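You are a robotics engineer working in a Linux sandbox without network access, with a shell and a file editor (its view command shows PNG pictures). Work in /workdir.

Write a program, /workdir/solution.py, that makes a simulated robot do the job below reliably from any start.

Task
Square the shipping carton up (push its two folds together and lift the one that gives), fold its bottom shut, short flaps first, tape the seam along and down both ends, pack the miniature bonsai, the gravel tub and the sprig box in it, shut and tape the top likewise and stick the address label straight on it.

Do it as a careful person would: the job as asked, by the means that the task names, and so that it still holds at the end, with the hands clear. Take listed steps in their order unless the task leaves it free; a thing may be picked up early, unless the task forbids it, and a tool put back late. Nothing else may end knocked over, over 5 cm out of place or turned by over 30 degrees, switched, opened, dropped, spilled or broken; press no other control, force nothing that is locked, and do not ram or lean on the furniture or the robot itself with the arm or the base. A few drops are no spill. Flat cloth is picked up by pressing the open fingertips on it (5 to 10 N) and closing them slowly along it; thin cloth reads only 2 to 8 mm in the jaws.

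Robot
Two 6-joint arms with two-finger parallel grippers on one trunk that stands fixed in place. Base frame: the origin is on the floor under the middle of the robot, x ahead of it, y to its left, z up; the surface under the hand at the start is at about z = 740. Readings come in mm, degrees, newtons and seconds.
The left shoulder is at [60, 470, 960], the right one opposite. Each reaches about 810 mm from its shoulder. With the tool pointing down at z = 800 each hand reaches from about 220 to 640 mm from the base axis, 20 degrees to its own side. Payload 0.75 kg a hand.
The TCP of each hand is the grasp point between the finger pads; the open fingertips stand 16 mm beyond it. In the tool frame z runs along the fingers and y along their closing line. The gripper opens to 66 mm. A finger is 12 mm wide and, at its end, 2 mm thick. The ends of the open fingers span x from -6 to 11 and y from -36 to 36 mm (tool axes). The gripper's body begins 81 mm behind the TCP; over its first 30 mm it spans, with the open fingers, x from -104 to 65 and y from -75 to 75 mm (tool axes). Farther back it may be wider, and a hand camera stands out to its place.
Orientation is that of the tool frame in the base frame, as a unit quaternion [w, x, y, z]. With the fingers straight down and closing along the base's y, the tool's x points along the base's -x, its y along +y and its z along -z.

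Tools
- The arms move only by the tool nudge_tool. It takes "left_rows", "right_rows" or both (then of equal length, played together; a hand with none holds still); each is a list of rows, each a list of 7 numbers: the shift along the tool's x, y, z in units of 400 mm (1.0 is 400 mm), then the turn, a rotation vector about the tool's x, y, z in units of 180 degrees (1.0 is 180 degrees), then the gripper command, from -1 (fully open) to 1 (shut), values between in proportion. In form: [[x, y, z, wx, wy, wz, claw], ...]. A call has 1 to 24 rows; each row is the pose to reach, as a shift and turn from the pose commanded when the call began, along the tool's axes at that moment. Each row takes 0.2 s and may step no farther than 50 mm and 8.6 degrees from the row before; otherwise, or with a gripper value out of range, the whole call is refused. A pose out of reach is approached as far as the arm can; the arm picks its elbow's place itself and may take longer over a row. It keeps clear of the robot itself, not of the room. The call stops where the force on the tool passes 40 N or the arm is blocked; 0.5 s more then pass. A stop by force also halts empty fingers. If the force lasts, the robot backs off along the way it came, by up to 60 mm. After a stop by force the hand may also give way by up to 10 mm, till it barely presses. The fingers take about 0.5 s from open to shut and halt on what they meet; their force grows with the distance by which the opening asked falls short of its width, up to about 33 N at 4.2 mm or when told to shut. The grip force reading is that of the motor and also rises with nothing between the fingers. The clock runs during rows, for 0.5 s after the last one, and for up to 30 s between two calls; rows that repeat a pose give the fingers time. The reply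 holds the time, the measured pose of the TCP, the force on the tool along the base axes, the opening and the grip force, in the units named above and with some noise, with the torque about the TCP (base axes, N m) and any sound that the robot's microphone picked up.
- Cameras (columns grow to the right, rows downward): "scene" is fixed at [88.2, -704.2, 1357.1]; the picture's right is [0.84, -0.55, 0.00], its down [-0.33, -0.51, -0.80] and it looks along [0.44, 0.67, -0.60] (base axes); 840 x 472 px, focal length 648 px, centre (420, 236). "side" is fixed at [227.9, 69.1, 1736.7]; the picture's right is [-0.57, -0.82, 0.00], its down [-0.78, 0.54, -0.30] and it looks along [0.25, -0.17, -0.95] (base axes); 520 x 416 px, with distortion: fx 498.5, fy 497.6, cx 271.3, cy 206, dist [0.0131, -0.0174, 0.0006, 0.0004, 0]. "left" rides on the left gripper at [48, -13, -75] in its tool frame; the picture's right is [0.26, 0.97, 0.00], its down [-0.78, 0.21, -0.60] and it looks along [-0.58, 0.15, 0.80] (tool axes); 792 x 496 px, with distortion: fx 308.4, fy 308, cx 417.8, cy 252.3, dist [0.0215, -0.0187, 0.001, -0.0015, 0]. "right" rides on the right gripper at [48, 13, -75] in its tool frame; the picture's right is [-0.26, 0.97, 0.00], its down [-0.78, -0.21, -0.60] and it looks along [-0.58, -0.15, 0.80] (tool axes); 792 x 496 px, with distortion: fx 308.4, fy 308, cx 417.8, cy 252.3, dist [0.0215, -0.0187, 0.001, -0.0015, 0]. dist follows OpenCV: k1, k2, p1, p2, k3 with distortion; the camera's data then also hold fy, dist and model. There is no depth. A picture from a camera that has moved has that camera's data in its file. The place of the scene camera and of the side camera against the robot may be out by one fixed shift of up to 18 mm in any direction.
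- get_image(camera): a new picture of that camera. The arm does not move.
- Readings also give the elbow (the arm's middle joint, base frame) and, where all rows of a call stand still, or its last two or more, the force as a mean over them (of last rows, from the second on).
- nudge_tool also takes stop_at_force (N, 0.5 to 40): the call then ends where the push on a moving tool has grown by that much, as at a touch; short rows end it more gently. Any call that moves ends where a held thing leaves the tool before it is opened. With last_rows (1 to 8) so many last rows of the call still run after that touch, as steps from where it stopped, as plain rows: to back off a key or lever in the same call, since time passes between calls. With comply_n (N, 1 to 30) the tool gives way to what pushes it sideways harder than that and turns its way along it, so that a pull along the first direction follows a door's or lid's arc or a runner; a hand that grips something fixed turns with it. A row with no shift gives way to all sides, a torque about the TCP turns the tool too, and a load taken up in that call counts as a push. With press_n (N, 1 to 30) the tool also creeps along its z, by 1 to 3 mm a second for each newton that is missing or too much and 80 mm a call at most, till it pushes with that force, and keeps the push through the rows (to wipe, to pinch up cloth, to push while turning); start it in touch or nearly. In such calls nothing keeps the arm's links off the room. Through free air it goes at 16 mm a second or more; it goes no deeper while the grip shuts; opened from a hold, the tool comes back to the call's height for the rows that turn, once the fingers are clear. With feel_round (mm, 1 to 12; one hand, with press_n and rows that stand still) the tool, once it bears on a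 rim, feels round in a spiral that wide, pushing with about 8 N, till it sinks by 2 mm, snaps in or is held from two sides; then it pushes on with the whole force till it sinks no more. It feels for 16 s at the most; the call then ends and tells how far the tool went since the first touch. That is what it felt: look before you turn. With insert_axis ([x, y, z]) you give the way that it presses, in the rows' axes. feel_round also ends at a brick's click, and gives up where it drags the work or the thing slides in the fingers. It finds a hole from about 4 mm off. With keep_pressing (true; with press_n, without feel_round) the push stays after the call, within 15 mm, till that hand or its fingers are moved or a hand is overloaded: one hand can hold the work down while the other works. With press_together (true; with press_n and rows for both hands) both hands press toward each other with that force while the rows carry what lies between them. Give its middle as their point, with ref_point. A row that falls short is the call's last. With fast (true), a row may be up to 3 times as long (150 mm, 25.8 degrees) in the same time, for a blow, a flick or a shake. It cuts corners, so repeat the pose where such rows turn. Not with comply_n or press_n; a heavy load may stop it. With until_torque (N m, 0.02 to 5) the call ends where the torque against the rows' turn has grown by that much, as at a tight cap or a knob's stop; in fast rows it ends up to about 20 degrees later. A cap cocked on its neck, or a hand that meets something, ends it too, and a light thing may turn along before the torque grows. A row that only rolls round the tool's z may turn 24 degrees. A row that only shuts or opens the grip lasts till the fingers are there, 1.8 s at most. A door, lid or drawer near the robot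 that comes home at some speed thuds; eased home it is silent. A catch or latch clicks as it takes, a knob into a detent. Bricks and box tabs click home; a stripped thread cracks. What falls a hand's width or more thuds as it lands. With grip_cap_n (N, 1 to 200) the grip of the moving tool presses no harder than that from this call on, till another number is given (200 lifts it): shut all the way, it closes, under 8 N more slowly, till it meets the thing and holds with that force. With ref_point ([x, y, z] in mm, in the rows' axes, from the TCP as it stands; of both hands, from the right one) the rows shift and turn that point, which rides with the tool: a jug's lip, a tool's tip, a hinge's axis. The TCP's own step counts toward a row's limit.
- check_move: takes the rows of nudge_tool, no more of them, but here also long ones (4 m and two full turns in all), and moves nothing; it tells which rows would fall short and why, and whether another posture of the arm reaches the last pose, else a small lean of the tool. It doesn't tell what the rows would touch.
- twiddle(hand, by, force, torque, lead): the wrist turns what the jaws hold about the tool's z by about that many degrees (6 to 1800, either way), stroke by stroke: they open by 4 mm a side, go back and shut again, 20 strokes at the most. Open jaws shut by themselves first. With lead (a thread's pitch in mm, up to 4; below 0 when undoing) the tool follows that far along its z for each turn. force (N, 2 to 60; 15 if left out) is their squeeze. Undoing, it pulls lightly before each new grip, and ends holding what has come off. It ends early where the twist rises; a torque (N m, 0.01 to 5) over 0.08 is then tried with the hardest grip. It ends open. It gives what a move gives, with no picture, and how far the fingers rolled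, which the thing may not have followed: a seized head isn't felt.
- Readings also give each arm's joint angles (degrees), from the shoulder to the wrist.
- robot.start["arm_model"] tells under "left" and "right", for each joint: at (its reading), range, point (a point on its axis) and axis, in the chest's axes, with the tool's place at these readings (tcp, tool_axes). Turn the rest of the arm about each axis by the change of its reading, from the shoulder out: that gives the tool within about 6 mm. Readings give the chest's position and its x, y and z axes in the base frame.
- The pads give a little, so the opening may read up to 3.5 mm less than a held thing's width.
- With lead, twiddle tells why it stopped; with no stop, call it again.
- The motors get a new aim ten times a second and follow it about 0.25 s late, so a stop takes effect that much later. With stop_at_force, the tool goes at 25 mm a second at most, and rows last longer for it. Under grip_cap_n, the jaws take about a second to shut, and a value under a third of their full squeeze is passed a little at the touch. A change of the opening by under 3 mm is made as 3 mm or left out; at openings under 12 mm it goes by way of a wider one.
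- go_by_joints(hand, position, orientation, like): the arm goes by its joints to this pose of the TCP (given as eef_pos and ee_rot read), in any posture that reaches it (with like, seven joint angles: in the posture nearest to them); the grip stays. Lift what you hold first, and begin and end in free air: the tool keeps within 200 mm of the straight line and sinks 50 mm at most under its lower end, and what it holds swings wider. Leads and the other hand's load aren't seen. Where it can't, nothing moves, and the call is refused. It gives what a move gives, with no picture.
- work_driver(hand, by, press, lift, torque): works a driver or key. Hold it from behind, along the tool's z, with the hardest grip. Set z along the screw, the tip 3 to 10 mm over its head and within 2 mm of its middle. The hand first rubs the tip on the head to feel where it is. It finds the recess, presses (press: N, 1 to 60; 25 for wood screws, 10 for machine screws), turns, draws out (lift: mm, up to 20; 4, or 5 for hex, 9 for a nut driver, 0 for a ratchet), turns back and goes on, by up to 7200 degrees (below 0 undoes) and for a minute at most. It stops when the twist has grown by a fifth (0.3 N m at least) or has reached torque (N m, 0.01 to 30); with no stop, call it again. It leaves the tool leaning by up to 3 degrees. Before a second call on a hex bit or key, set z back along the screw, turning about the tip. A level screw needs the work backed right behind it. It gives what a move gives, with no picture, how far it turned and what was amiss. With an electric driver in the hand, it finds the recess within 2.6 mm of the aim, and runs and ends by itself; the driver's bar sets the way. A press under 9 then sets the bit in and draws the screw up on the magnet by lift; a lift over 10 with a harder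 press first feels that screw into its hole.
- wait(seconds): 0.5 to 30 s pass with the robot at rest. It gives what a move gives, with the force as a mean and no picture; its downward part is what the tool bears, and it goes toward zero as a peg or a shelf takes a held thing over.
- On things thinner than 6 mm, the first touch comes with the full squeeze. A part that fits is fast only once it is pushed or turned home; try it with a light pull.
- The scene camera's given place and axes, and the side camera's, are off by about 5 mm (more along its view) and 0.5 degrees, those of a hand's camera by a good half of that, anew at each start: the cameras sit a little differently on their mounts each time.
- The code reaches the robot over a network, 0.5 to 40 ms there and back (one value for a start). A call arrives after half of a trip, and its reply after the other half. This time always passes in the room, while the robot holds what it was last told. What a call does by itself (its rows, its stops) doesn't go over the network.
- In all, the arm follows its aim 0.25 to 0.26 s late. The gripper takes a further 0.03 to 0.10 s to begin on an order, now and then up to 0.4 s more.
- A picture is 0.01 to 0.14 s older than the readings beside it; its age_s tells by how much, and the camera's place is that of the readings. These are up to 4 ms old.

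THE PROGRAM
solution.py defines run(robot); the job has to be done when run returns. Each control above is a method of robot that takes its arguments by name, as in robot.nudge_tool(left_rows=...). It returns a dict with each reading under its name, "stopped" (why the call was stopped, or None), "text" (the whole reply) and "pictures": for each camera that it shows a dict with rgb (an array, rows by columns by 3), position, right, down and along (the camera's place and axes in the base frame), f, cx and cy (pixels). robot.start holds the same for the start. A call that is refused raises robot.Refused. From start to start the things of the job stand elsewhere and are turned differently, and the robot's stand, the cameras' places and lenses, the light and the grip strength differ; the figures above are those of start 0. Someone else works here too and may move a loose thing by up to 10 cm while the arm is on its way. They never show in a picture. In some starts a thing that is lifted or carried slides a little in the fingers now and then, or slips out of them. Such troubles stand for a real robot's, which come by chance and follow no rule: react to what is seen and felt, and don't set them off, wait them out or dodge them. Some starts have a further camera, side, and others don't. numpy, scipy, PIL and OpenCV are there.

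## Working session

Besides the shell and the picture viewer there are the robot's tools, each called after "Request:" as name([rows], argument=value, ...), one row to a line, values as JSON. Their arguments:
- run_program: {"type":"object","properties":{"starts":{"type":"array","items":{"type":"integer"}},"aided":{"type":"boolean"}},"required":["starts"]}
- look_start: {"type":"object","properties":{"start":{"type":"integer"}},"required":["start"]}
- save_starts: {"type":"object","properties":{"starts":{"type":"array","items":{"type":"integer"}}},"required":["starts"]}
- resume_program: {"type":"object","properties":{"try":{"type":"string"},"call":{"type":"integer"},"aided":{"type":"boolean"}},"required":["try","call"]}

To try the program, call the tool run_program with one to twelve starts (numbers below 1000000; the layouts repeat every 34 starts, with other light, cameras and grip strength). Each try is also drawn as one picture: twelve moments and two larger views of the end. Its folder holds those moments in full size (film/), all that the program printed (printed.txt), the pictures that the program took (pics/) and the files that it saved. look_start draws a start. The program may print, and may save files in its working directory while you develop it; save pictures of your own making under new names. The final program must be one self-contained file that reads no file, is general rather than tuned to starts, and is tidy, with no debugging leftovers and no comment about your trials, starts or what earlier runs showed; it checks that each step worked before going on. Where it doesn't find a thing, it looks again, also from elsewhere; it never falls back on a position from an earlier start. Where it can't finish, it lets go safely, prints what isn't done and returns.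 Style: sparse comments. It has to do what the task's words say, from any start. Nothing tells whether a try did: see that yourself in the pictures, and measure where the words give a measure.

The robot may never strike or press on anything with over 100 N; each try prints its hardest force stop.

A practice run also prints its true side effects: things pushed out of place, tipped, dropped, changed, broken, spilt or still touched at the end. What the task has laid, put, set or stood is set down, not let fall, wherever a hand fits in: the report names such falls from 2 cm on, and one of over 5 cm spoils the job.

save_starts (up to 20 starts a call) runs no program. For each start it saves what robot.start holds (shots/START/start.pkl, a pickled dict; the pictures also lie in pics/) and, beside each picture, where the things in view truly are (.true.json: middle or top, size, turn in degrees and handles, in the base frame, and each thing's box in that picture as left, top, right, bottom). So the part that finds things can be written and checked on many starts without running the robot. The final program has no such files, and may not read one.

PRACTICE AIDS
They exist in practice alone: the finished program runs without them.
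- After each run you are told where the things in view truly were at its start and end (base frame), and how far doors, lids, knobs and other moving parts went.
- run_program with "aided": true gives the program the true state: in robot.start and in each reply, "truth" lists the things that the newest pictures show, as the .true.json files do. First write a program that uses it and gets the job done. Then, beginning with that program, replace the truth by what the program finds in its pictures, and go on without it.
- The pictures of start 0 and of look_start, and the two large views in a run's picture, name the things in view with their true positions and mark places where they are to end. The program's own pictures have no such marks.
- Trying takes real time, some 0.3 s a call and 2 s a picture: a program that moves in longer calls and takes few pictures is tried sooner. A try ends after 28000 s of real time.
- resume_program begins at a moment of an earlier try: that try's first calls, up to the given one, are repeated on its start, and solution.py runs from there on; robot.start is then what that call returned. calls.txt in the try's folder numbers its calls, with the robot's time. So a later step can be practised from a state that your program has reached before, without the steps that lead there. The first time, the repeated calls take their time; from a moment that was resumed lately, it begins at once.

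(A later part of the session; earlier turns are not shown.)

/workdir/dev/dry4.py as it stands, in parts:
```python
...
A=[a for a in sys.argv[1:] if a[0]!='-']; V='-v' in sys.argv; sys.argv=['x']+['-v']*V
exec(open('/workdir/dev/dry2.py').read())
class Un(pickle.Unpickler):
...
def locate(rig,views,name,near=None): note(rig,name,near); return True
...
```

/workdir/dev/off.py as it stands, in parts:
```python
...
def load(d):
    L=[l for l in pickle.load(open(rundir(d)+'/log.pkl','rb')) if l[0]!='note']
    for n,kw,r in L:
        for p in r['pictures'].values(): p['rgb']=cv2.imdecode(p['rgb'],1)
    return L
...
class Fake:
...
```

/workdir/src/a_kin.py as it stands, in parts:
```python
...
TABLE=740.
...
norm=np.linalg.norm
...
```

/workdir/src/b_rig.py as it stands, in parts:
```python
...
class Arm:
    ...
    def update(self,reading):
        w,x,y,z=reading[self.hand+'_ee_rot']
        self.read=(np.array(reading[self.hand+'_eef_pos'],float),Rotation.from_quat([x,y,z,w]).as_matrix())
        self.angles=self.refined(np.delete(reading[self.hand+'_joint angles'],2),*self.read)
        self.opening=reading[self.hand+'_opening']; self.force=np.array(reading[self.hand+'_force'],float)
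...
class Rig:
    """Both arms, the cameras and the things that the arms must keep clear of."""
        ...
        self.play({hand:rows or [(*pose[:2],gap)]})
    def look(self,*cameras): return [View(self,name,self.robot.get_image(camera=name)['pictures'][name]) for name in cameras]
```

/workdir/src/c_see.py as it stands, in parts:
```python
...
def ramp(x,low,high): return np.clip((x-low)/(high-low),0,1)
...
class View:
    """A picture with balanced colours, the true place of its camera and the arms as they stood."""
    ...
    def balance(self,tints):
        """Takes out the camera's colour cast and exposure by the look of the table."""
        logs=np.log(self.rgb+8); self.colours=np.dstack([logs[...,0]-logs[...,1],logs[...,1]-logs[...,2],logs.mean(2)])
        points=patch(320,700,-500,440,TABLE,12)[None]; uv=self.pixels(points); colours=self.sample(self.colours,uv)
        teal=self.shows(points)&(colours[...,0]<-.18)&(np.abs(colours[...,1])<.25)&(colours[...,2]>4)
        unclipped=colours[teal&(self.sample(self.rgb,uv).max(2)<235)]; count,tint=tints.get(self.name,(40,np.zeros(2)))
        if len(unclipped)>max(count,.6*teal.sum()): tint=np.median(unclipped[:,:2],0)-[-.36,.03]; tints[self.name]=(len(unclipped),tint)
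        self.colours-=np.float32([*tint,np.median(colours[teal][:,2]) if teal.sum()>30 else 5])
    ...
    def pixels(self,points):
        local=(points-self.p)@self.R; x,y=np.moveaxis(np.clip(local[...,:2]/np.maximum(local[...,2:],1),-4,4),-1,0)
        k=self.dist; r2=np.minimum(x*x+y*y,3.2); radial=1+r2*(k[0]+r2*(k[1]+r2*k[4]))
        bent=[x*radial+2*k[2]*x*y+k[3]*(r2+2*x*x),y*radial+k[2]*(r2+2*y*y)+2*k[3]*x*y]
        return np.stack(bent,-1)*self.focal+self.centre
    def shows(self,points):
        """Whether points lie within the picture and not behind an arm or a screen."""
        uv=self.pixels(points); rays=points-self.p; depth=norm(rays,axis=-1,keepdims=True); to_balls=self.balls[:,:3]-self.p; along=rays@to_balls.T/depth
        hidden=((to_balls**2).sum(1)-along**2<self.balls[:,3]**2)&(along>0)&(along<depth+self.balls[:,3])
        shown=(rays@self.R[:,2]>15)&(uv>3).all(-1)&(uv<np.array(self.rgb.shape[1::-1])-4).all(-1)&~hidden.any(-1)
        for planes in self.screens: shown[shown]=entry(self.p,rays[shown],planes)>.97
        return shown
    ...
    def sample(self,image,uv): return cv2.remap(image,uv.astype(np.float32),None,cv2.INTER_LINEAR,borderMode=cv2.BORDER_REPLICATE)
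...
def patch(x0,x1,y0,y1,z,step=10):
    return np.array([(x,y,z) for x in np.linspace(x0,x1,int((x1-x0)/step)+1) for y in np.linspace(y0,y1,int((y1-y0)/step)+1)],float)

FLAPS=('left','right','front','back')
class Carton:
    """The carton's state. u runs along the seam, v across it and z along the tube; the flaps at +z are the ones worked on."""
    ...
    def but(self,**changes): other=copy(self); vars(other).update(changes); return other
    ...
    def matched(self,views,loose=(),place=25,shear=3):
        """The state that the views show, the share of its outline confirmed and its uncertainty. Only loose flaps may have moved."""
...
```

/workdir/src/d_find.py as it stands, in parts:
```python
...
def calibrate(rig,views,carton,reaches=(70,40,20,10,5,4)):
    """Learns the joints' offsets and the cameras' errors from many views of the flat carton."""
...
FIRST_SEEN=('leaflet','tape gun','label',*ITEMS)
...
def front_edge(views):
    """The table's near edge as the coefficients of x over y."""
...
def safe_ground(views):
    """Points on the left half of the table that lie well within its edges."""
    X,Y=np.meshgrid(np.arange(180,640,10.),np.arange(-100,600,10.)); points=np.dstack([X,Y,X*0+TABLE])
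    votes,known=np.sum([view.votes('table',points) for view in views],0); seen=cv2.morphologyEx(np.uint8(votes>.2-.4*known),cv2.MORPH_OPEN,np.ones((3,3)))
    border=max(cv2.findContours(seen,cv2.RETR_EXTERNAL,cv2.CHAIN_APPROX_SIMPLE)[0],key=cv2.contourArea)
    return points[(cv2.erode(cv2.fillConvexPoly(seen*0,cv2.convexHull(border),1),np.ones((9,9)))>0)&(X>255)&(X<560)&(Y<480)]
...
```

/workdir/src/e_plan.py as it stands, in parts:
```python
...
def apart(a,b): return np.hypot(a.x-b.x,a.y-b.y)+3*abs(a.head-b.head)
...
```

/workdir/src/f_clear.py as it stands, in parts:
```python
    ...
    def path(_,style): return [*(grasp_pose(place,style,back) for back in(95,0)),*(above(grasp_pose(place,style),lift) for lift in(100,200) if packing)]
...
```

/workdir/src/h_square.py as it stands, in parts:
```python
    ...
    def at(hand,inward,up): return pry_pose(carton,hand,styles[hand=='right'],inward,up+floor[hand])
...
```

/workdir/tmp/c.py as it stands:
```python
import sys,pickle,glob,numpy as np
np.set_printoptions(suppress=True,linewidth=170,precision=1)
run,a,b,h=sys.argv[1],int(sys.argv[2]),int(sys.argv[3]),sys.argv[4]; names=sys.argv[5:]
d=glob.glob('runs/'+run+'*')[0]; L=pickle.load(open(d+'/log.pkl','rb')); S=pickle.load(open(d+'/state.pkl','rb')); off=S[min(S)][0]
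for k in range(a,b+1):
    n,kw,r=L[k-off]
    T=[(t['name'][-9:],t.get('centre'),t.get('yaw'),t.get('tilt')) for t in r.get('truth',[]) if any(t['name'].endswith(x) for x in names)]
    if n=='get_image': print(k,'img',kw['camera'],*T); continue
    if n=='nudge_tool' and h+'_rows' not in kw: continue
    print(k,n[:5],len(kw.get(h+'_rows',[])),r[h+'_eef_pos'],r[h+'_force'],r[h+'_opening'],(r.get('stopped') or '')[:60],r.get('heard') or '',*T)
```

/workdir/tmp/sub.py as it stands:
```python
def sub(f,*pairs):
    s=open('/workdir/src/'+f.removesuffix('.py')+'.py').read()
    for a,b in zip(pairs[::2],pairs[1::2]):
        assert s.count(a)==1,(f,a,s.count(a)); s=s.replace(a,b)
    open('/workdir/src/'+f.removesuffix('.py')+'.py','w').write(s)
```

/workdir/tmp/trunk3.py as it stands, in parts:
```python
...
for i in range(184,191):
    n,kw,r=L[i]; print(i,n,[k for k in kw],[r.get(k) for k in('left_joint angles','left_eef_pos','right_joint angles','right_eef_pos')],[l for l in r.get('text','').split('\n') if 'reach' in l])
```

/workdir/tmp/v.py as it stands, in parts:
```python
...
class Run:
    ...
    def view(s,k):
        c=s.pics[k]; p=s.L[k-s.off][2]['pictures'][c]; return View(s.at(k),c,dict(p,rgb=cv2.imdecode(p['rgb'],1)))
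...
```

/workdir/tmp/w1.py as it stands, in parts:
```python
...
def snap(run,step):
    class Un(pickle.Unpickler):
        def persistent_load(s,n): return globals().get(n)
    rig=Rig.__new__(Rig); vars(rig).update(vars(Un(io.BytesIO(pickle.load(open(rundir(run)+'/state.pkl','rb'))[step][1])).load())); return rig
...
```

View /workdir/tmp/m.png

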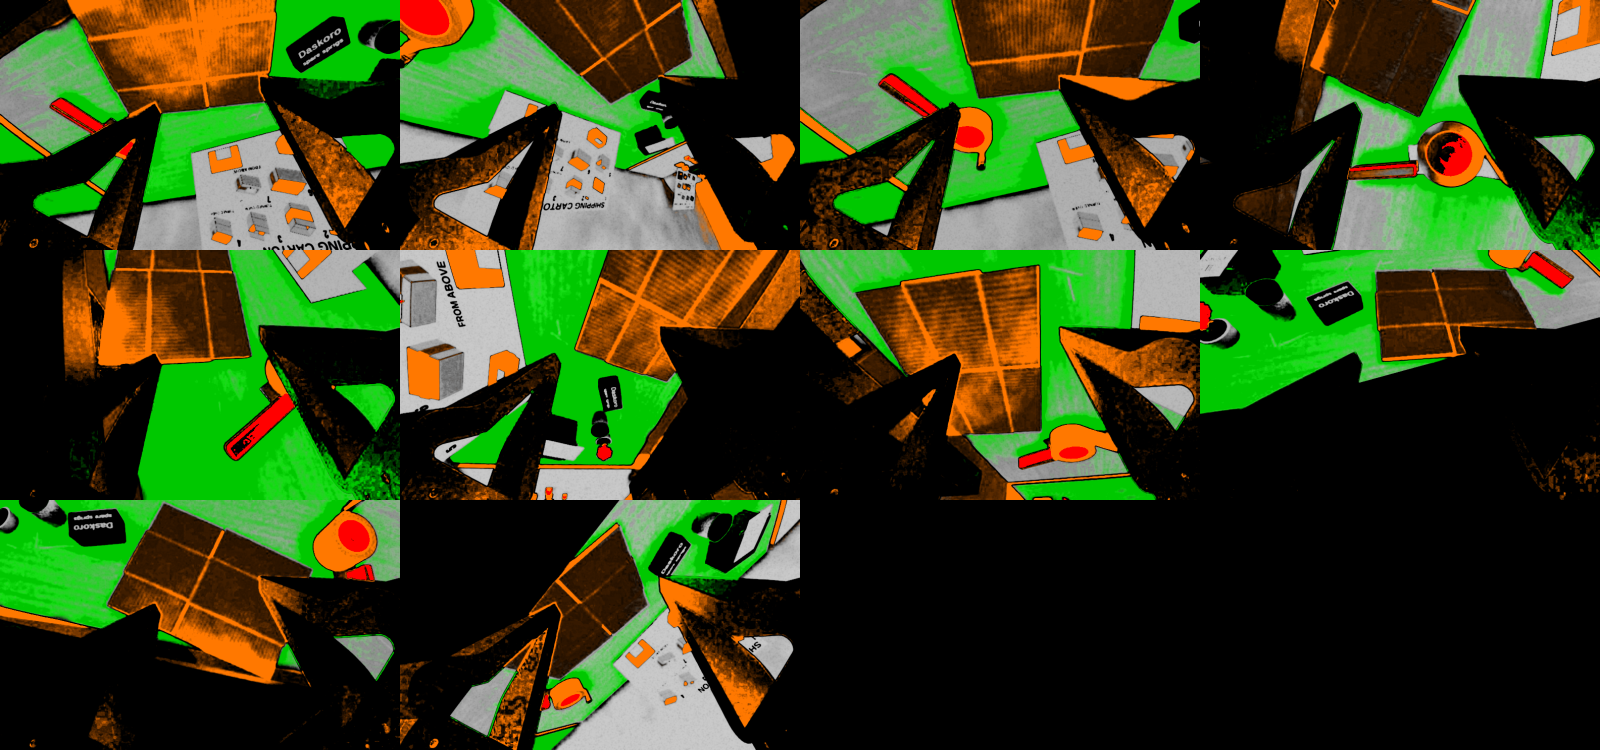

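```bash
cd /workdir; cat tmp/sub.py; cd tmp; cat > e1.py <<'E'
from sub import *
sub('c_see.py',"""logs.mean(2)])
""","""logs.mean(2)])
        clipped=ramp(self.rgb,243,251)*ramp(255-self.rgb.min(2,keepdims=True),12,30); self.colours[...,0]+=.15*(clipped[...,0]-clipped[...,1]*clipped[...,2])
""",'''"""Takes out the camera's colour cast and exposure by the look of the table."""''','''"""Makes up for clipped channels, and takes out the camera's colour cast and exposure by the look of the table."""''')
E
python3 e1.py; cat > o2.py <<'E'
import sys; sys.path.insert(0,'/workdir/tmp'); from v import *
def DBG(*a): print(*a)
R=Run('126_start210'); rig=R.rig
rig.scene_error=np.zeros(6)
for a in rig.arms.values(): a.error=np.zeros(18)
ks=[k for k in R.pics if k==8 or 16<=k<=55]; views=[R.view(k) for k in ks]
flat,share=calibrate(rig,views,Carton(350,-152,-100,2,True)); print(share,vars(flat),rig['right'].error,rig['left'].error)
print({k:c for k,c in R.pics.items() if 114<k<136})
views+=[R.view(k) for k in R.pics if 116<k<=124]
rig.carton=None; rig.things={}; rig.edge=front_edge(views); rig.ground=safe_ground(views); print(rig.ground.max(0))
for name in FIRST_SEEN: print(name,locate(rig,views,name),rig.places.get(name))
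E
python3 o2.py
```

```text
def sub(f,*pairs):
    s=open('/workdir/src/'+f.removesuffix('.py')+'.py').read()
    for a,b in zip(pairs[::2],pairs[1::2]):
        assert s.count(a)==1,(f,a,s.count(a)); s=s.replace(a,b)
    open('/workdir/src/'+f.removesuffix('.py')+'.py','w').write(s)
0.9523187459177008 {'x': np.float64(354.7085356581966), 'y': np.float64(-157.55069254975567), 'head': np.float64(-101.90671717745225), 'shear': 2, 'lying': True, 'closed_below': False, 'left': 0.0, 'right': 0.0, 'front': 0.0, 'back': 0.0} [ 0.8 -0.2  0.1 -2.5 -0.4  5.2 -1.8  2.  -0.8  0.1 -0.5  0.  -0.9  1.3 -1.5 -0.1  0.2  0. ] [-0.2  0.   0.2  0.5  0.2 -2.7  1.3  2.5  2.6  0.1 -0.1 -0.   0.8 -1.4  0.9  0.1 -0.1  0. ]
{118: 'right', 120: 'left', 122: 'left', 124: 'left', 126: 'right', 128: 'right', 129: 'scene', 131: 'right', 132: 'scene', 134: 'left', 135: 'scene'}
[550. 420. 740.]
leaflet True [ 715.1 -124.3  -86.6]
tape gun True [ 466.6 -508.1   19.4]
label True [ 512.6  216.4 -108.6]
sprig box True [399.2  27.3 -69.7]
gravel tub True [409.3 135.3   0. ]
bonsai True [376.5 239.1   0. ]
```

```bash
cd /workdir; ls runs | wc -l; du -sh runs; df -h . | tail -1; ls shots | wc -l; ls runs/126_start210*; cat > tmp/o3.py <<'E'
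import sys; sys.path.insert(0,'/workdir/dev'); from off import *
import re
seen={}
for d in sorted(glob.glob('runs/*')):
    m=re.match(r'runs/(\d+)_start(\d+)',d)
    if not m or int(m[1])<90 or int(m[2]) in seen or not os.path.exists(d+'/log.pkl'): continue
    L=pickle.load(open(d+'/log.pkl','rb'))
    if len(L)<60 or L[0][2].get('t',9)>1: continue
    st=L[0][2]
    for p in st['pictures'].values(): p['rgb']=cv2.imdecode(p['rgb'],1)
    rig=Rig(Fake(st)); row={}
    for n,kw,r in L[1:56]:
        if 'left_eef_pos' in r:
            for a in rig.arms.values(): a.update(r)
        if n=='get_image':
            c=kw['camera']; p=r['pictures'][c]
            if len(row.get(c,()))>2: continue
            v=View(rig,c,dict(p,rgb=cv2.imdecode(p['rgb'],1))); pts=patch(320,700,-500,440,TABLE,12)[None]; x=v.sample(v.rgb,v.pixels(pts)); t=v.shows(pts)&(x[...,0]<.9*x[...,1])&(x[...,0]<.9*x[...,2])
            if t.sum()>40: row.setdefault(c,[]).append(np.median(x[t],0))
    seen[int(m[2])]={c:np.median(x,0) for c,x in row.items()}
pickle.dump(seen,open('tmp/expo.pkl','wb'))
A=[(x[1],s,c,x) for s,r in seen.items() for c,x in r.items()]; A.sort(key=lambda a:(a[0],a[3][0])); print(len(seen))
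for a in A[:8]+A[-14:]: print(a[1:],end='; ')
X=np.log(np.array([a[3] for a in A])+8); print(); print(np.percentile(X[:,0]-X[:,1],[0,1,5,50,95,99,100])*100,np.percentile(X[:,1]-X[:,2],[0,1,5,50,95,99,100])*100)
E
time python3 tmp/o3.py
```

```text
258
27G	runs
/dev/vda        252G   29G   53G  36% /
40
calls.txt
film
film.png
log.pkl
out.txt
pics
printed.txt
solution.py
state.pkl
117
(59, 'scene', array([ 75.7, 115.1, 110.2], dtype=float32)); (61, 'right', array([ 84.3, 124. , 117. ], dtype=float32)); (73, 'scene', array([ 91.1, 125.9, 111.5], dtype=float32)); (108, 'scene', array([ 97.2, 128.3, 113.8], dtype=float32)); (9, 'scene', array([ 77.4, 128.4, 140.1], dtype=float32)); (116, 'scene', array([ 85.8, 128.9, 122.3], dtype=float32)); (32, 'scene', array([ 77.5, 130.2, 131.4], dtype=float32)); (70, 'scene', array([ 91.1, 130.9, 128. ], dtype=float32)); (6, 'left', array([148.3, 207.6, 198.9], dtype=float32)); (8, 'right', array([142.8, 214.2, 210.7], dtype=float32)); (10, 'right', array([150.4, 214.2, 204.9], dtype=float32)); (55, 'right', array([145.8, 214.4, 217.6], dtype=float32)); (99, 'left', array([148.5, 214.5, 208.9], dtype=float32)); (104, 'right', array([138.9, 215.6, 222.6], dtype=float32)); (25, 'right', array([152.4, 217.3, 204.1], dtype=float32)); (65, 'right', array([151. , 218.7, 215.6], dtype=float32)); (35, 'left', array([155.8, 218.7, 219.4], dtype=float32)); (92, 'left', array([151. , 220.8, 220. ], dtype=float32)); (25, 'left', array([161.4, 222.7, 203.2], dtype=float32)); (132, 'left', array([156.9, 226.2, 219.1], dtype=float32)); (40, 'left', array([154.3, 226.3, 216.3], dtype=float32)); (210, 'right', array([206.5, 253.9, 253.7], dtype=float32)); 
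[-54.1 -48.6 -44.1 -37.3 -30.6 -26.5 -19.9] [-8.5 -7.5 -4.   1.6  8.4 10.7 13.2]
real	0m56.929s
user	1m30.660s
sys	0m3.825s
```

```bash
cd /workdir; cat dev/hook.py | head -70; grep -m3 -A0 'track' runs/126_start208/out.txt; grep 'track' runs/126_start208/out.txt | tail -22 | cut -c1-90
```

```text
# ---- dev hooks ----
import sys,pickle,io,base64,traceback
class Log:
    def __init__(s,robot): s.r=robot; s.start=dict(robot.start,pictures={h:dict(position=[0,0,0],right=[1,0,0],down=[0,1,0],along=[0,0,1]) for h in HANDS}) if STATE else robot.start; s.Refused=robot.Refused; s.log=[('start',{},robot.start)]; s.truth={}; s.take(robot.start)
    def take(s,r):
        if 'truth' in r: s.now={t['name'].replace('shipping carton ','').replace('shipping ',''):t for t in r['truth']}; s.truth.update(s.now)
    def __getattr__(s,n):
        def f(**kw):
            r=getattr(s.r,n)(**kw); s.take(r); s.log.append((n,kw,dict(r,pictures={c:dict(p,rgb=cv2.imencode('.jpg',p['rgb'],[1,96])[1]) for c,p in r.get('pictures',{}).items()}))); return r
        return f
    now={}
class Pk(pickle.Pickler):
    def persistent_id(s,o):
        if isinstance(o,type) and o.__module__==Rig.__module__: return o.__name__
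        if isinstance(o,Log): return 'ROBOT'
class Un(pickle.Unpickler):
    def persistent_load(s,n): return globals()[n]
SNAP={}; ROBOT=None; RIG=None
def ncall(): return OFFSET+len(ROBOT.log)-1
def fmt(x):
    if isinstance(x,Carton): return '<%.0f,%.0f,%.1f s%.1f%s %s>'%(x.x,x.y,x.head,x.shear,'L'*x.lying+'B'*x.closed_below,fmt(np.array([x.left,x.right,x.front,x.back])))
    if isinstance(x,dict): return ' '.join(f'{k}={fmt(v)}' for k,v in x.items())
    if isinstance(x,(np.ndarray,list,tuple)): return ','.join(fmt(v) for v in x)
    if isinstance(x,(float,np.floating)): return ('%.1f'%x).replace('-0.0','0').replace('.0','') if abs(x)<20 else '%.0f'%x
    return str(x)
def DBG(*a): print(ncall(),*map(fmt,a))
def DBG_TRACE(): print(*[l.strip().split(', ')[-1][3:]+':'+l.split('line ')[1].split(',')[0] for l in traceback.format_exc().split('\n') if l.strip().startswith('File')][1:])
def TRUE(name='carton'):
    T=ROBOT.now
    if name!='carton':
        t=next((t for n,t in T.items() if name in n and 'feeder' not in n),None); return '|T '+(fmt(t['centre'])+' y%.0f t%s'%(t['yaw'],t.get('tilt')) if t else '-')
    c=T.get('carton'); k=T.get('back wall'); o='|T '
    if c: o+=fmt((np.array(c['centre'][:2])+k['centre'][:2])/2 if k and c['centre'][2]>760 else c['centre'][:2])+' y%.0f t%s '%(c['yaw'],c['tilt'])
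    return o+' '.join(''.join(w[0] if w!='back' else 'k' for w in n.split()[:2])+'%.0f'%T[n]['now'] for n in sorted(T) if 'now' in T[n] and abs(T[n]['now'])>=1 and n not in('back wall','right wall') and('wall' in n or 'flap' in n) and not(n.split()[1]=='bottom' and 'left top flap' in T and RIG.carton and RIG.carton.closed_below))
def MISS(*hands): return ' '.join(h[0]+':'+fmt(RIG[h].miss) for h in hands or HANDS)
def DBG_SKIP(rig,number):
    global RIG; RIG=rig
    if number<FIRST: return True
    if number==FIRST and STATE:
        vars(rig).update(vars(Un(io.BytesIO(base64.b64decode(STATE))).load()))
        for arm in rig.arms.values(): arm.margin=0.
        if vars(rig).pop("gun_out",0): rig.astray.add("tape gun")
    f=io.BytesIO(); Pk(f).dump(rig); SNAP[number]=(ncall(),f.getvalue())
    if number>LAST: raise SystemExit
    print(f'== {number} {STEPS[number][0]} #{ncall()}')
real_run=run
def run(robot):
    global ROBOT
    old=sys.stdout; sys.stdout=open('out.txt','w'); ROBOT=Log(robot)
    try:
        real_run(ROBOT); f=io.BytesIO(); Pk(f).dump(RIG); SNAP.setdefault(len(STEPS),(ncall(),f.getvalue()))
    except SystemExit: pass
    except Exception: print(traceback.format_exc(limit=-3))
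    finally:
        n,kw,r=ROBOT.log[0]; ROBOT.log[0]=(n,kw,dict(r,pictures={c:dict(p,rgb=cv2.imencode('.jpg',p['rgb'],[1,96])[1]) for c,p in r.get('pictures',{}).items()}))
        pickle.dump(ROBOT.log,open('log.pkl','wb')); pickle.dump(SNAP,open('state.pkl','wb')); print('end',ncall(),ROBOT.log[-1][2].get('t')); sys.stdout.close(); sys.stdout=old
def DBG_LOOK(*a,cam='scene',of=None,inside=None): ROBOT.get_image(camera=cam); DBG(*a,MISS(),INSIDE(inside) if inside else TRUE(of or 'carton'))
def INSIDE(name):
    T=ROBOT.truth; t=next((t for n,t in T.items() if name in n and 'feeder' not in n),None); c,k=T['carton'],T['back wall']; mid=(np.array(c['centre'])+k['centre'])/2; d=RIG.carton.head+wrap(c['yaw']-RIG.carton.head,180)
    return '|uvz '+fmt((np.array(t['centre'])-mid)@rz(d))+' y%.0f t%s'%(wrap(t['yaw']-d,90),t.get('tilt'))+('' if any(name in n for n in ROBOT.now) else ' OLD')
134 track 3 <412,-147,-81.6 s1.8L 0,0,0,0> 97 0.8 |T 409,-143 y-81 t0 lw2
--
141 track 3 <443,-146,-93.0 s1.8L 0,0,0,0> 95 0.6 |T 439,-142 y-93 t0 lw2
--
146 track 3 <442,-146,-92.9 s1.8L 0,0,0,0> 96 1 |T lw2
659 track 3 <386,5,-95.3 s91.1B 0,0,0,0> 94 0.4 |T 380,10 y-95 t90 ft1 lw89
671 track 3 <385,6,-95.4 s91.4B 0,0,0,0> 91 1.1 |T 380,10 y-95 t90 ft1 lw89
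687 track 3 <406,85,-90.2 s90.3B 0,0,-20,-20> 88 1.9 |T 398,88 y-90 t90 kt-21 ft-21 lw89
689 track 4 <407,88,-90.4 s90.9B 0,0,-20,-19.9> 89 0.9 |T 398,88 y-90 t90 kt-21 ft-21 lw89
701 track 3 <405,85,-89.8 s88.7B 0,0,-20,-19.9> 88 1.6 |T 398,88 y-90 t90 kt-21 ft-21 lw89
703 track 4 <405,84,-90.2 s90.6B 0,0,-20,-19.9> 86 0.5 |T 398,88 y-90 t90 kt-21 ft-21 lw89
735 track 3 <404,84,-90.2 s91.2B 0,0,-20,-19.9> 87 0.7 |T 398,88 y-90 t90 kt-21 ft-21 lw89
760 track 3 <405,83,-90.2 s91.1B 0,0,-20,-19.9> 89 0.8 |T 398,86 y-90 t90 kt-21 ft-21 lw89
780 track 3 <405,83,-89.8 s90.7B 0,0,-20,-19.9> 94 0.7 |T 398,86 y-90 t90 kt-21 ft-21 lw89
794 track 3 <405,84,-90.1 s90.4B 29,28,-20,-19.9> 89 0.6 |T 399,86 y-90 t90 kt-21 ft-21 lt
799 track 3 <404,85,-90.4 s91.6B 29,28,-20,-19.9> 91 0.6 |T 399,86 y-90 t90 kt-21 ft-21 lt
813 track 3 <403,86,-89.9 s92.7B 86,94,-20,-19.9> 94 0.8 |T 399,86 y-90 t90 kt-21 ft-21 lt
823 track 3 <405,84,-90.5 s91.7B 86,94,-20,-19.9> 90 0.8 |T 399,86 y-90 t90 kt-21 ft-21 lt
839 track 3 <404,82,-90.9 s90.9B 86,94,-20,40> 95 0.6 |T 400,86 y-90 t90 kt-21 ft40 lt87 l
844 track 3 <405,83,-90.9 s91.0B 86,85,-20,40> 97 0.7 |T 400,86 y-90 t90 kt-21 ft39 lt87 l
848 track 3 <405,85,-90.3 s89.0B 86,85,-20,40> 99 1.6 |T 400,86 y-90 t90 kt-21 ft39 lt87 l
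872 track 3 <393,-212,-48.5 s90.3B 86,85,41,40> 94 0.5 |T 390,-208 y-48 t90 kt40 ft39 lt86
881 track 3 <393,-212,-48.9 s90.8B 86,85,41,40> 84 0.7 |T 390,-208 y-48 t90 kt40 ft39 lt86
907 track 3 <390,-207,-47.2 s90.4B 90,90,90,90> 94 0.6 |T 387,-204 y-47 t90 kt90 ft90 lt90
1069 track 3 <391,-205,-46.9 s91.4B 90,90,89,89> 95 0.7 |T 386,-200 y-46 t90 kt90 ft90 lt9
1115 track 3 <391,-202,-47.8 s91.7B 90,90,90,90> 61 0.7 |T 386,-200 y-46 t90 kt90 ft90 lt9
1150 track 3 <389,-201,-47.8 s91.5B 90,90,90,90> 88 0.8 |T 386,-199 y-47 t90 kt90 ft90 lt9
```

```bash
cd /workdir; cat > tmp/o4.py <<'E'
import sys; sys.path.insert(0,'/workdir/tmp'); from v import *
import re
R=Run(sys.argv[1]); rig=R.rig; err={h:a.error.copy() for h,a in rig.arms.items()}; se=rig.scene_error.copy(); rng=np.random.default_rng(0); places0=R.snap(100).places
def view(k,G):
    c=R.pics[k]; p=R.L[k-R.off][2]['pictures'][c]; x=cv2.imdecode(p['rgb'],1).astype(float)*G[c]; x+=rng.normal(size=x.shape)*3*(np.min(G[c])<1)
    return View(R.at(k),c,dict(p,rgb=np.clip(x,0,255).astype(np.uint8)))
base={c:np.median([np.median((lambda v:(lambda x,t:x[t&(x[...,0]<.85*x[...,1])][:,1])(v.sample(v.rgb,v.pixels(P:=patch(320,700,-500,440,TABLE,12)[None])),v.shows(P)))(R.view(k))) for k in [k for k in R.pics if R.pics[k]==c and 7<k<60][:4]]) for c in('scene','left','right')}; print(base)
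n0=int(next(l for l in R.out if ' share ' in l).split()[0]); n1=R.S[1][0]; tr=[]
for l in R.out:
    m=re.match(r'(\d+) track (\d) <(\S+) s([-\d.]+)(L?)(B?) (\S+)> (\d+)',l)
    if m:
        c=Carton(*map(float,m[3].split(',')),float(m[4]),bool(m[5]),bool(m[6])).but(**dict(zip(FLAPS,map(float,m[7].split(','))))); tr.append(([k for k in R.pics if k<=int(m[1])][-int(m[2]):],c,int(m[8])))
for L in eval(sys.argv[2]):
    G={c:(l/base[c] if l else 1) for c,l in zip(('scene','left','right'),L)}; rig.tints={}; rig.scene_error=np.zeros(6)
    for a in rig.arms.values(): a.error=np.zeros(18)
    ks=[k for k in R.pics if 7<k<=n0]; ks=ks[:1]+ks[-16:]; views=[view(k,G) for k in ks]
    flat,share=calibrate(rig,views,R.snap(100).carton); o=[L,round(share*100),max(abs(a.error-err[h])[:6].max() for h,a in rig.arms.items()).round(1)]
    views+=[view(k,G) for k in R.pics if n0<k<=n1]; rig.carton=None; rig.things={}; rig.places={}; rig.edge=front_edge(views); rig.ground=safe_ground(views)
    o+=[[int(norm((rig.places[name]-places0[name])[:2])) if locate(rig,views,name) else name for name in FIRST_SEEN]]
    res=[]
    for ks,c,s in tr[::2]:
        st,sh,doubt=c.but(x=c.x+5,y=c.y-4).matched([view(k,G) for k in ks]); res.append((sh*100,apart(st,c)))
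    res=np.array(res); print(*o,'track share',np.sort(res[:,0])[:4].round(),np.median(res[:,0]).round(),'off',np.sort(res[:,1])[-3:].round())
E
timeout 550 python3 tmp/o4.py 126_start208 "[(0,0,0),(0,300,300),(300,0,0),(0,345,345),(0,70,70),(70,0,0),(0,50,50)]"
```

```text
{'scene': np.float32(145.15564), 'left': np.float32(164.83298), 'right': np.float32(194.83911)}
(0, 0, 0) 92 0.0 [0, 0, 0, 0, 0, 0] track share [72. 84. 86. 87.] 93.0 off [1. 4. 5.]
(0, 300, 300) 79 0.2 [1, 0, 'label', 1, 2, 2] track share [41. 81. 84. 85.] 91.0 off [ 6.  7. 25.]
(300, 0, 0) 91 0.0 [0, 0, 0, 0, 2, 0] track share [61. 84. 84. 84.] 90.0 off [ 3.  3. 23.]Traceback (most recent call last):
  File "/workdir/tmp/o4.py", line 18, in <module>
    views+=[view(k,G) for k in R.pics if n0<k<=n1]; rig.carton=None; rig.things={}; rig.places={}; rig.edge=front_edge(views); rig.ground=safe_ground(views)
                                                                                                            ~~~~~~~~~~^^^^^^^
  File "src/d_find.py", line 140, in front_edge
    if len(x)<5: raise Trouble("the table's edge was not seen")
                 ^^^^^^^^^^^^^^^^^^^^^^^^^^^^^^^^^^^^^^^^^^^^^^
off.Trouble: the table's edge was not seen
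```

```bash
cd /workdir; timeout 550 python3 tmp/o4.py 126_start208 "[(0,70,70),(70,0,0),(0,300,0),(0,0,320),(0,50,50)]"; sed -n '1,12p' runs/126_start213*/out.txt | cut -c1-200; grep -v track runs/126_start213*/out.txt | sed -n '8,40p' | cut -c1-200
```

```text
{'scene': np.float32(145.15564), 'left': np.float32(164.83298), 'right': np.float32(194.83911)}
(0, 70, 70) 91 0.1 [0, 0, 0, 0, 1, 0] track share [79. 83. 85. 86.] 93.0 off [3. 4. 4.]
(70, 0, 0) 91 0.0 [0, 0, 0, 0, 0, 0] track share [77. 83. 85. 85.] 93.0 off [2. 3. 5.]
(0, 300, 0) 81 0.2 [0, 0, 2, 1, 1, 2] track share [39. 83. 84. 85.] 92.0 off [ 6.  7. 17.]
(0, 0, 320) 83 0.2 [3, 2, 1, 0, 3, 0] track share [73. 77. 82. 84.] 92.0 off [3. 4. 5.]
(0, 50, 50) 90 0.1 [0, 0, 1, 0, 0, 1] track share [69. 82. 85. 86.] 95.0 off [3. 4. 4.]
== 0 find the things #0
50 share 78 <361,-146,-88.5 s2.0L 0,0,0,0> |T 361,-143 y-88 t0 
58 leaflet=743,-121,-92 tape gun=506,-504,7.1 label=508,198,-101 sprig box=340,123,22 gravel tub=339,248,0 bonsai=445,56,0 1,250
== 1 make room for the carton #58
61 take sprig box 343,120,21 |T 339,126,757 y-158 t0 0,0,24,0
66 opening 49
72 parked sprig box 430,320,51 105
75 take gravel tub 340,248,0 |T 336,252,771 y-30 t0 320,0,45,0
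79 opening 49
85 parked gravel tub 300,310,4.8 20
88 take bonsai 447,53,0 |T 442,59,783 y154 t0 320,0,28,0
91 opening 51
75 take gravel tub 340,248,0 |T 336,252,771 y-30 t0 320,0,45,0
79 opening 49
85 parked gravel tub 300,310,4.8 20
88 take bonsai 447,53,0 |T 442,59,783 y154 t0 320,0,28,0
91 opening 51
Trouble in the step "make room for the carton": stopped in row 10 (left hand): the held thing left the tool; the commanded pose is now the measured one
make_room:880 play:207 check:217
115 review <359,-145,-88.0 s2.5L 0,0,0,0> 96 |T 361,-143 y-88 t0 lw2
120 not found bonsai 642,445,0 0 642,445,0 0 0.7,0.7,2.9 |T 544,348,766 y168 t90
120 found bonsai on its side 547,345,-100 82 550,345,-104 42 1.6,1.4,2.6 |T 544,348,766 y168 t90
124 take bonsai on its side 549,349,-103 |T 544,348,766 y168 t90 180,-50,26,15
Trouble in the step "make room for the carton": stopped in row 5 (left hand): the force on the tool passed its limit at 56 N (the readings are from after the stop); the commanded pose is now the measu
recover:1522 stand_item:835 take:811 move:224 play:207 check:217
148 review <358,-145,-88.0 s2.6L 0,0,0,0> 88 |T 361,-143 y-88 t0 lw2
153 not found bonsai 594,479,0 20 594,479,0 0 0.7,0.7,2.9 |T 544,348,766 y168 t90
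153 found bonsai on its side 549,344,-100 85 548,346,-102 49 0.7,0.5,0.7 |T 544,348,766 y168 t90
157 take bonsai on its side 549,349,-102 |T 544,348,766 y168 t90 180,-50,26,15
Trouble in the step "make room for the carton": stopped in row 4 (left hand): the force on the tool passed its limit at 56 N (the readings are from after the stop); the commanded pose is now the measu
recover:1522 stand_item:835 take:811 move:224 play:207 check:217
181 review <359,-146,-88.1 s2.5L 0,0,0,0> 93 |T 361,-143 y-88 t0 lw2
186 not found bonsai 594,479,0 21 594,479,0 0 1.1,1,3 |T 544,348,766 y168 t90
186 found bonsai on its side 549,344,-100 83 549,345,-102 51 0.7,0.5,0.7 |T 544,348,766 y168 t90
190 take bonsai on its side 548,349,-103 |T 544,348,766 y168 t90 180,-50,26,15
Trouble in the step "make room for the carton": stopped in row 5 (left hand): the force on the tool passed its limit at 51 N (the readings are from after the stop); the commanded pose is now the measu
recover:1522 stand_item:835 take:811 move:224 play:207 check:217
214 review <358,-145,-88.1 s2.8L 0,0,0,0> 88 |T 361,-143 y-88 t0 lw2
219 not found bonsai 608,474,0 21 608,474,0 0 0.7,0.7,2.9 |T 544,348,766 y168 t90
219 found bonsai on its side 548,344,-100 86 549,345,-102 56 0.6,0.5,0.6 |T 544,348,766 y168 t90
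223 take bonsai on its side 548,349,-103 |T 544,348,766 y168 t90 180,-50,26,15
Trouble in the step "make room for the carton": stopped in row 5 (left hand): the force on the tool passed its limit at 55 N (the readings are from after the stop); the commanded pose is now the measu
recover:1522 stand_item:835 take:811 move:224 play:207 check:217
247 review <359,-146,-88.2 s2.5L 0,0,0,0> 89 |T 361,-143 y-88 t0 lw2
252 not found bonsai 593,479,0 21 593,479,0 0 0.7,0.7,2.9 |T 544,348,766 y168 t90
```

```bash
cd /workdir; python3 tmp/c.py 126_start213 121 128 left bonsai feeder | cut -c1-260; python3 tmp/v.py 126_start213 115 128; grep -n 'def hand_balls' -A22 src/a_kin.py; python3 tmp/v.py 126_start213 3 520 120 123 124
```

```text
121 nudge 12 [538.0, 287.2, 839.6] [-4.9, 3.3, 1.7] 65.9   ('re bonsai', [544.0, 348.0, 766.0], 168.0, 90) ('el feeder', [531.0, 198.0, 777.0], -101.0, 0)
122 nudge 1 [538.5, 290.1, 839.1] [0.5, -0.4, 2.1] 65.9   ('re bonsai', [544.0, 348.0, 766.0], 168.0, 90) ('el feeder', [531.0, 198.0, 777.0], -101.0, 0)
123 img left ('re bonsai', [544.0, 348.0, 766.0], 168.0, 90) ('el feeder', [531.0, 198.0, 777.0], -101.0, 0)
124 img scene ('re bonsai', [544.0, 348.0, 766.0], 168.0, 90) ('el feeder', [531.0, 198.0, 777.0], -101.0, 0)
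125 nudge 1 [542.5, 303.5, 824.3] [-0.2, -5.4, 11.7] 65.9   ('re bonsai', [544.0, 348.0, 766.0], 168.0, 90) ('el feeder', [531.0, 198.0, 777.0], -101.0, 0)
126 nudge 5 [548.6, 302.7, 823.7] [0.0, 0.0, 1.3] 65.9 stopped in row 5 (left hand): the force on the tool passed i  ('re bonsai', [544.0, 348.0, 766.0], 168.0, 90) ('el feeder', [531.0, 198.0, 777.0], -101.0, 0)
127 nudge 4 [549.2, 301.8, 826.5] [0.0, 0.1, -2.4] 65.9   ('re bonsai', [544.0, 348.0, 766.0], 168.0, 90) ('el feeder', [531.0, 198.0, 777.0], -101.0, 0)
117l 119l 120s 123l 124s
86:def hand_balls(hand,gap):
87-    """Spheres (x, y, z, radius) that cover the gripper, in tool axes."""
88-    fingers=[(0,s*(gap/2+y),z,r) for s in(-1,1) for y,z,r in((1,12,6),(4,0,11),(8,-18,17),(12,-40,24),(12,-62,26))]
89-    rail=[(x,y,-85,18) for x in(-17,17) for y in(-60,-30,0,30,60)]+[(-15,y,-113,16) for y in(-60,60)]
90-    body=[(-5,0,-115,42),(0,0,-160,42),(0,0,-200,45),(-90,0,-113,35),(-55,0,-110,25),(50,13*SIDE[hand],-85,25)]
91-    return np.array(fingers+rail+body,float)
92-def arm_balls(hand,Q,gap,load=()):
93-    elbow,wrist,p,R=chains(hand,np.atleast_2d(Q)); balls=np.vstack([hand_balls(hand,gap),*load]); t=np.linspace(0,.85,5)[:,None]
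94-    centres=[p[:,None]+balls[:,:3]@R.transpose(0,2,1),elbow[:,None]+(wrist-elbow)[:,None]*t,shoulder(hand)+(elbow-shoulder(hand))[:,None]*t[2:]]
95-    return np.concatenate(centres,1),np.r_[balls[:,3],[40]*5,[50]*3]
96-def spare(hand,Q,margin=0.):
97-    """Least room to the joint limits, the wrist's singularity, full stretch and the robot's trunk."""
98-    Q=np.atleast_2d(Q); centres,radii=arm_balls(hand,Q,66); stretch=norm(chains(hand,Q)[1]-shoulder(hand),axis=1).max()
99-    trunk=(np.maximum(centres[...,0]-174,centres[...,2]-846)-radii).min()+3-margin
100-    lean=np.abs(Q[:,4:5])*np.c_[cos(Q[:,3]),sin(Q[:,3])]; bend=norm(np.linspace(lean,np.vstack([lean[1:],lean[-1]]),6),axis=-1)
101-    return min((Q-Q_LOW).min(),(Q_HIGH-Q).min(),bend.min()-10,(592-stretch)*.7,trunk)
102-def postures(hand,path,margin=0.):
103-    """The better of the two wrist branches along a path of poses: its spare room and joint angles."""
104-    Q=[ik(hand,p,R) for p,R,*_ in path]
105-    if any(q is None for q in Q): return -99,None
106-    Q=np.unwrap(Q,period=360,axis=0); other=(Q-Q[0])*[1,1,1,1,-1,1]+flipped(Q[0])
107-    return max(((spare(hand,x,margin),x) for x in(Q,other)),key=lambda option:min(option[0],20)+3*(option[1][0,4]>0))
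108-def block(origin,head,*spans):
```

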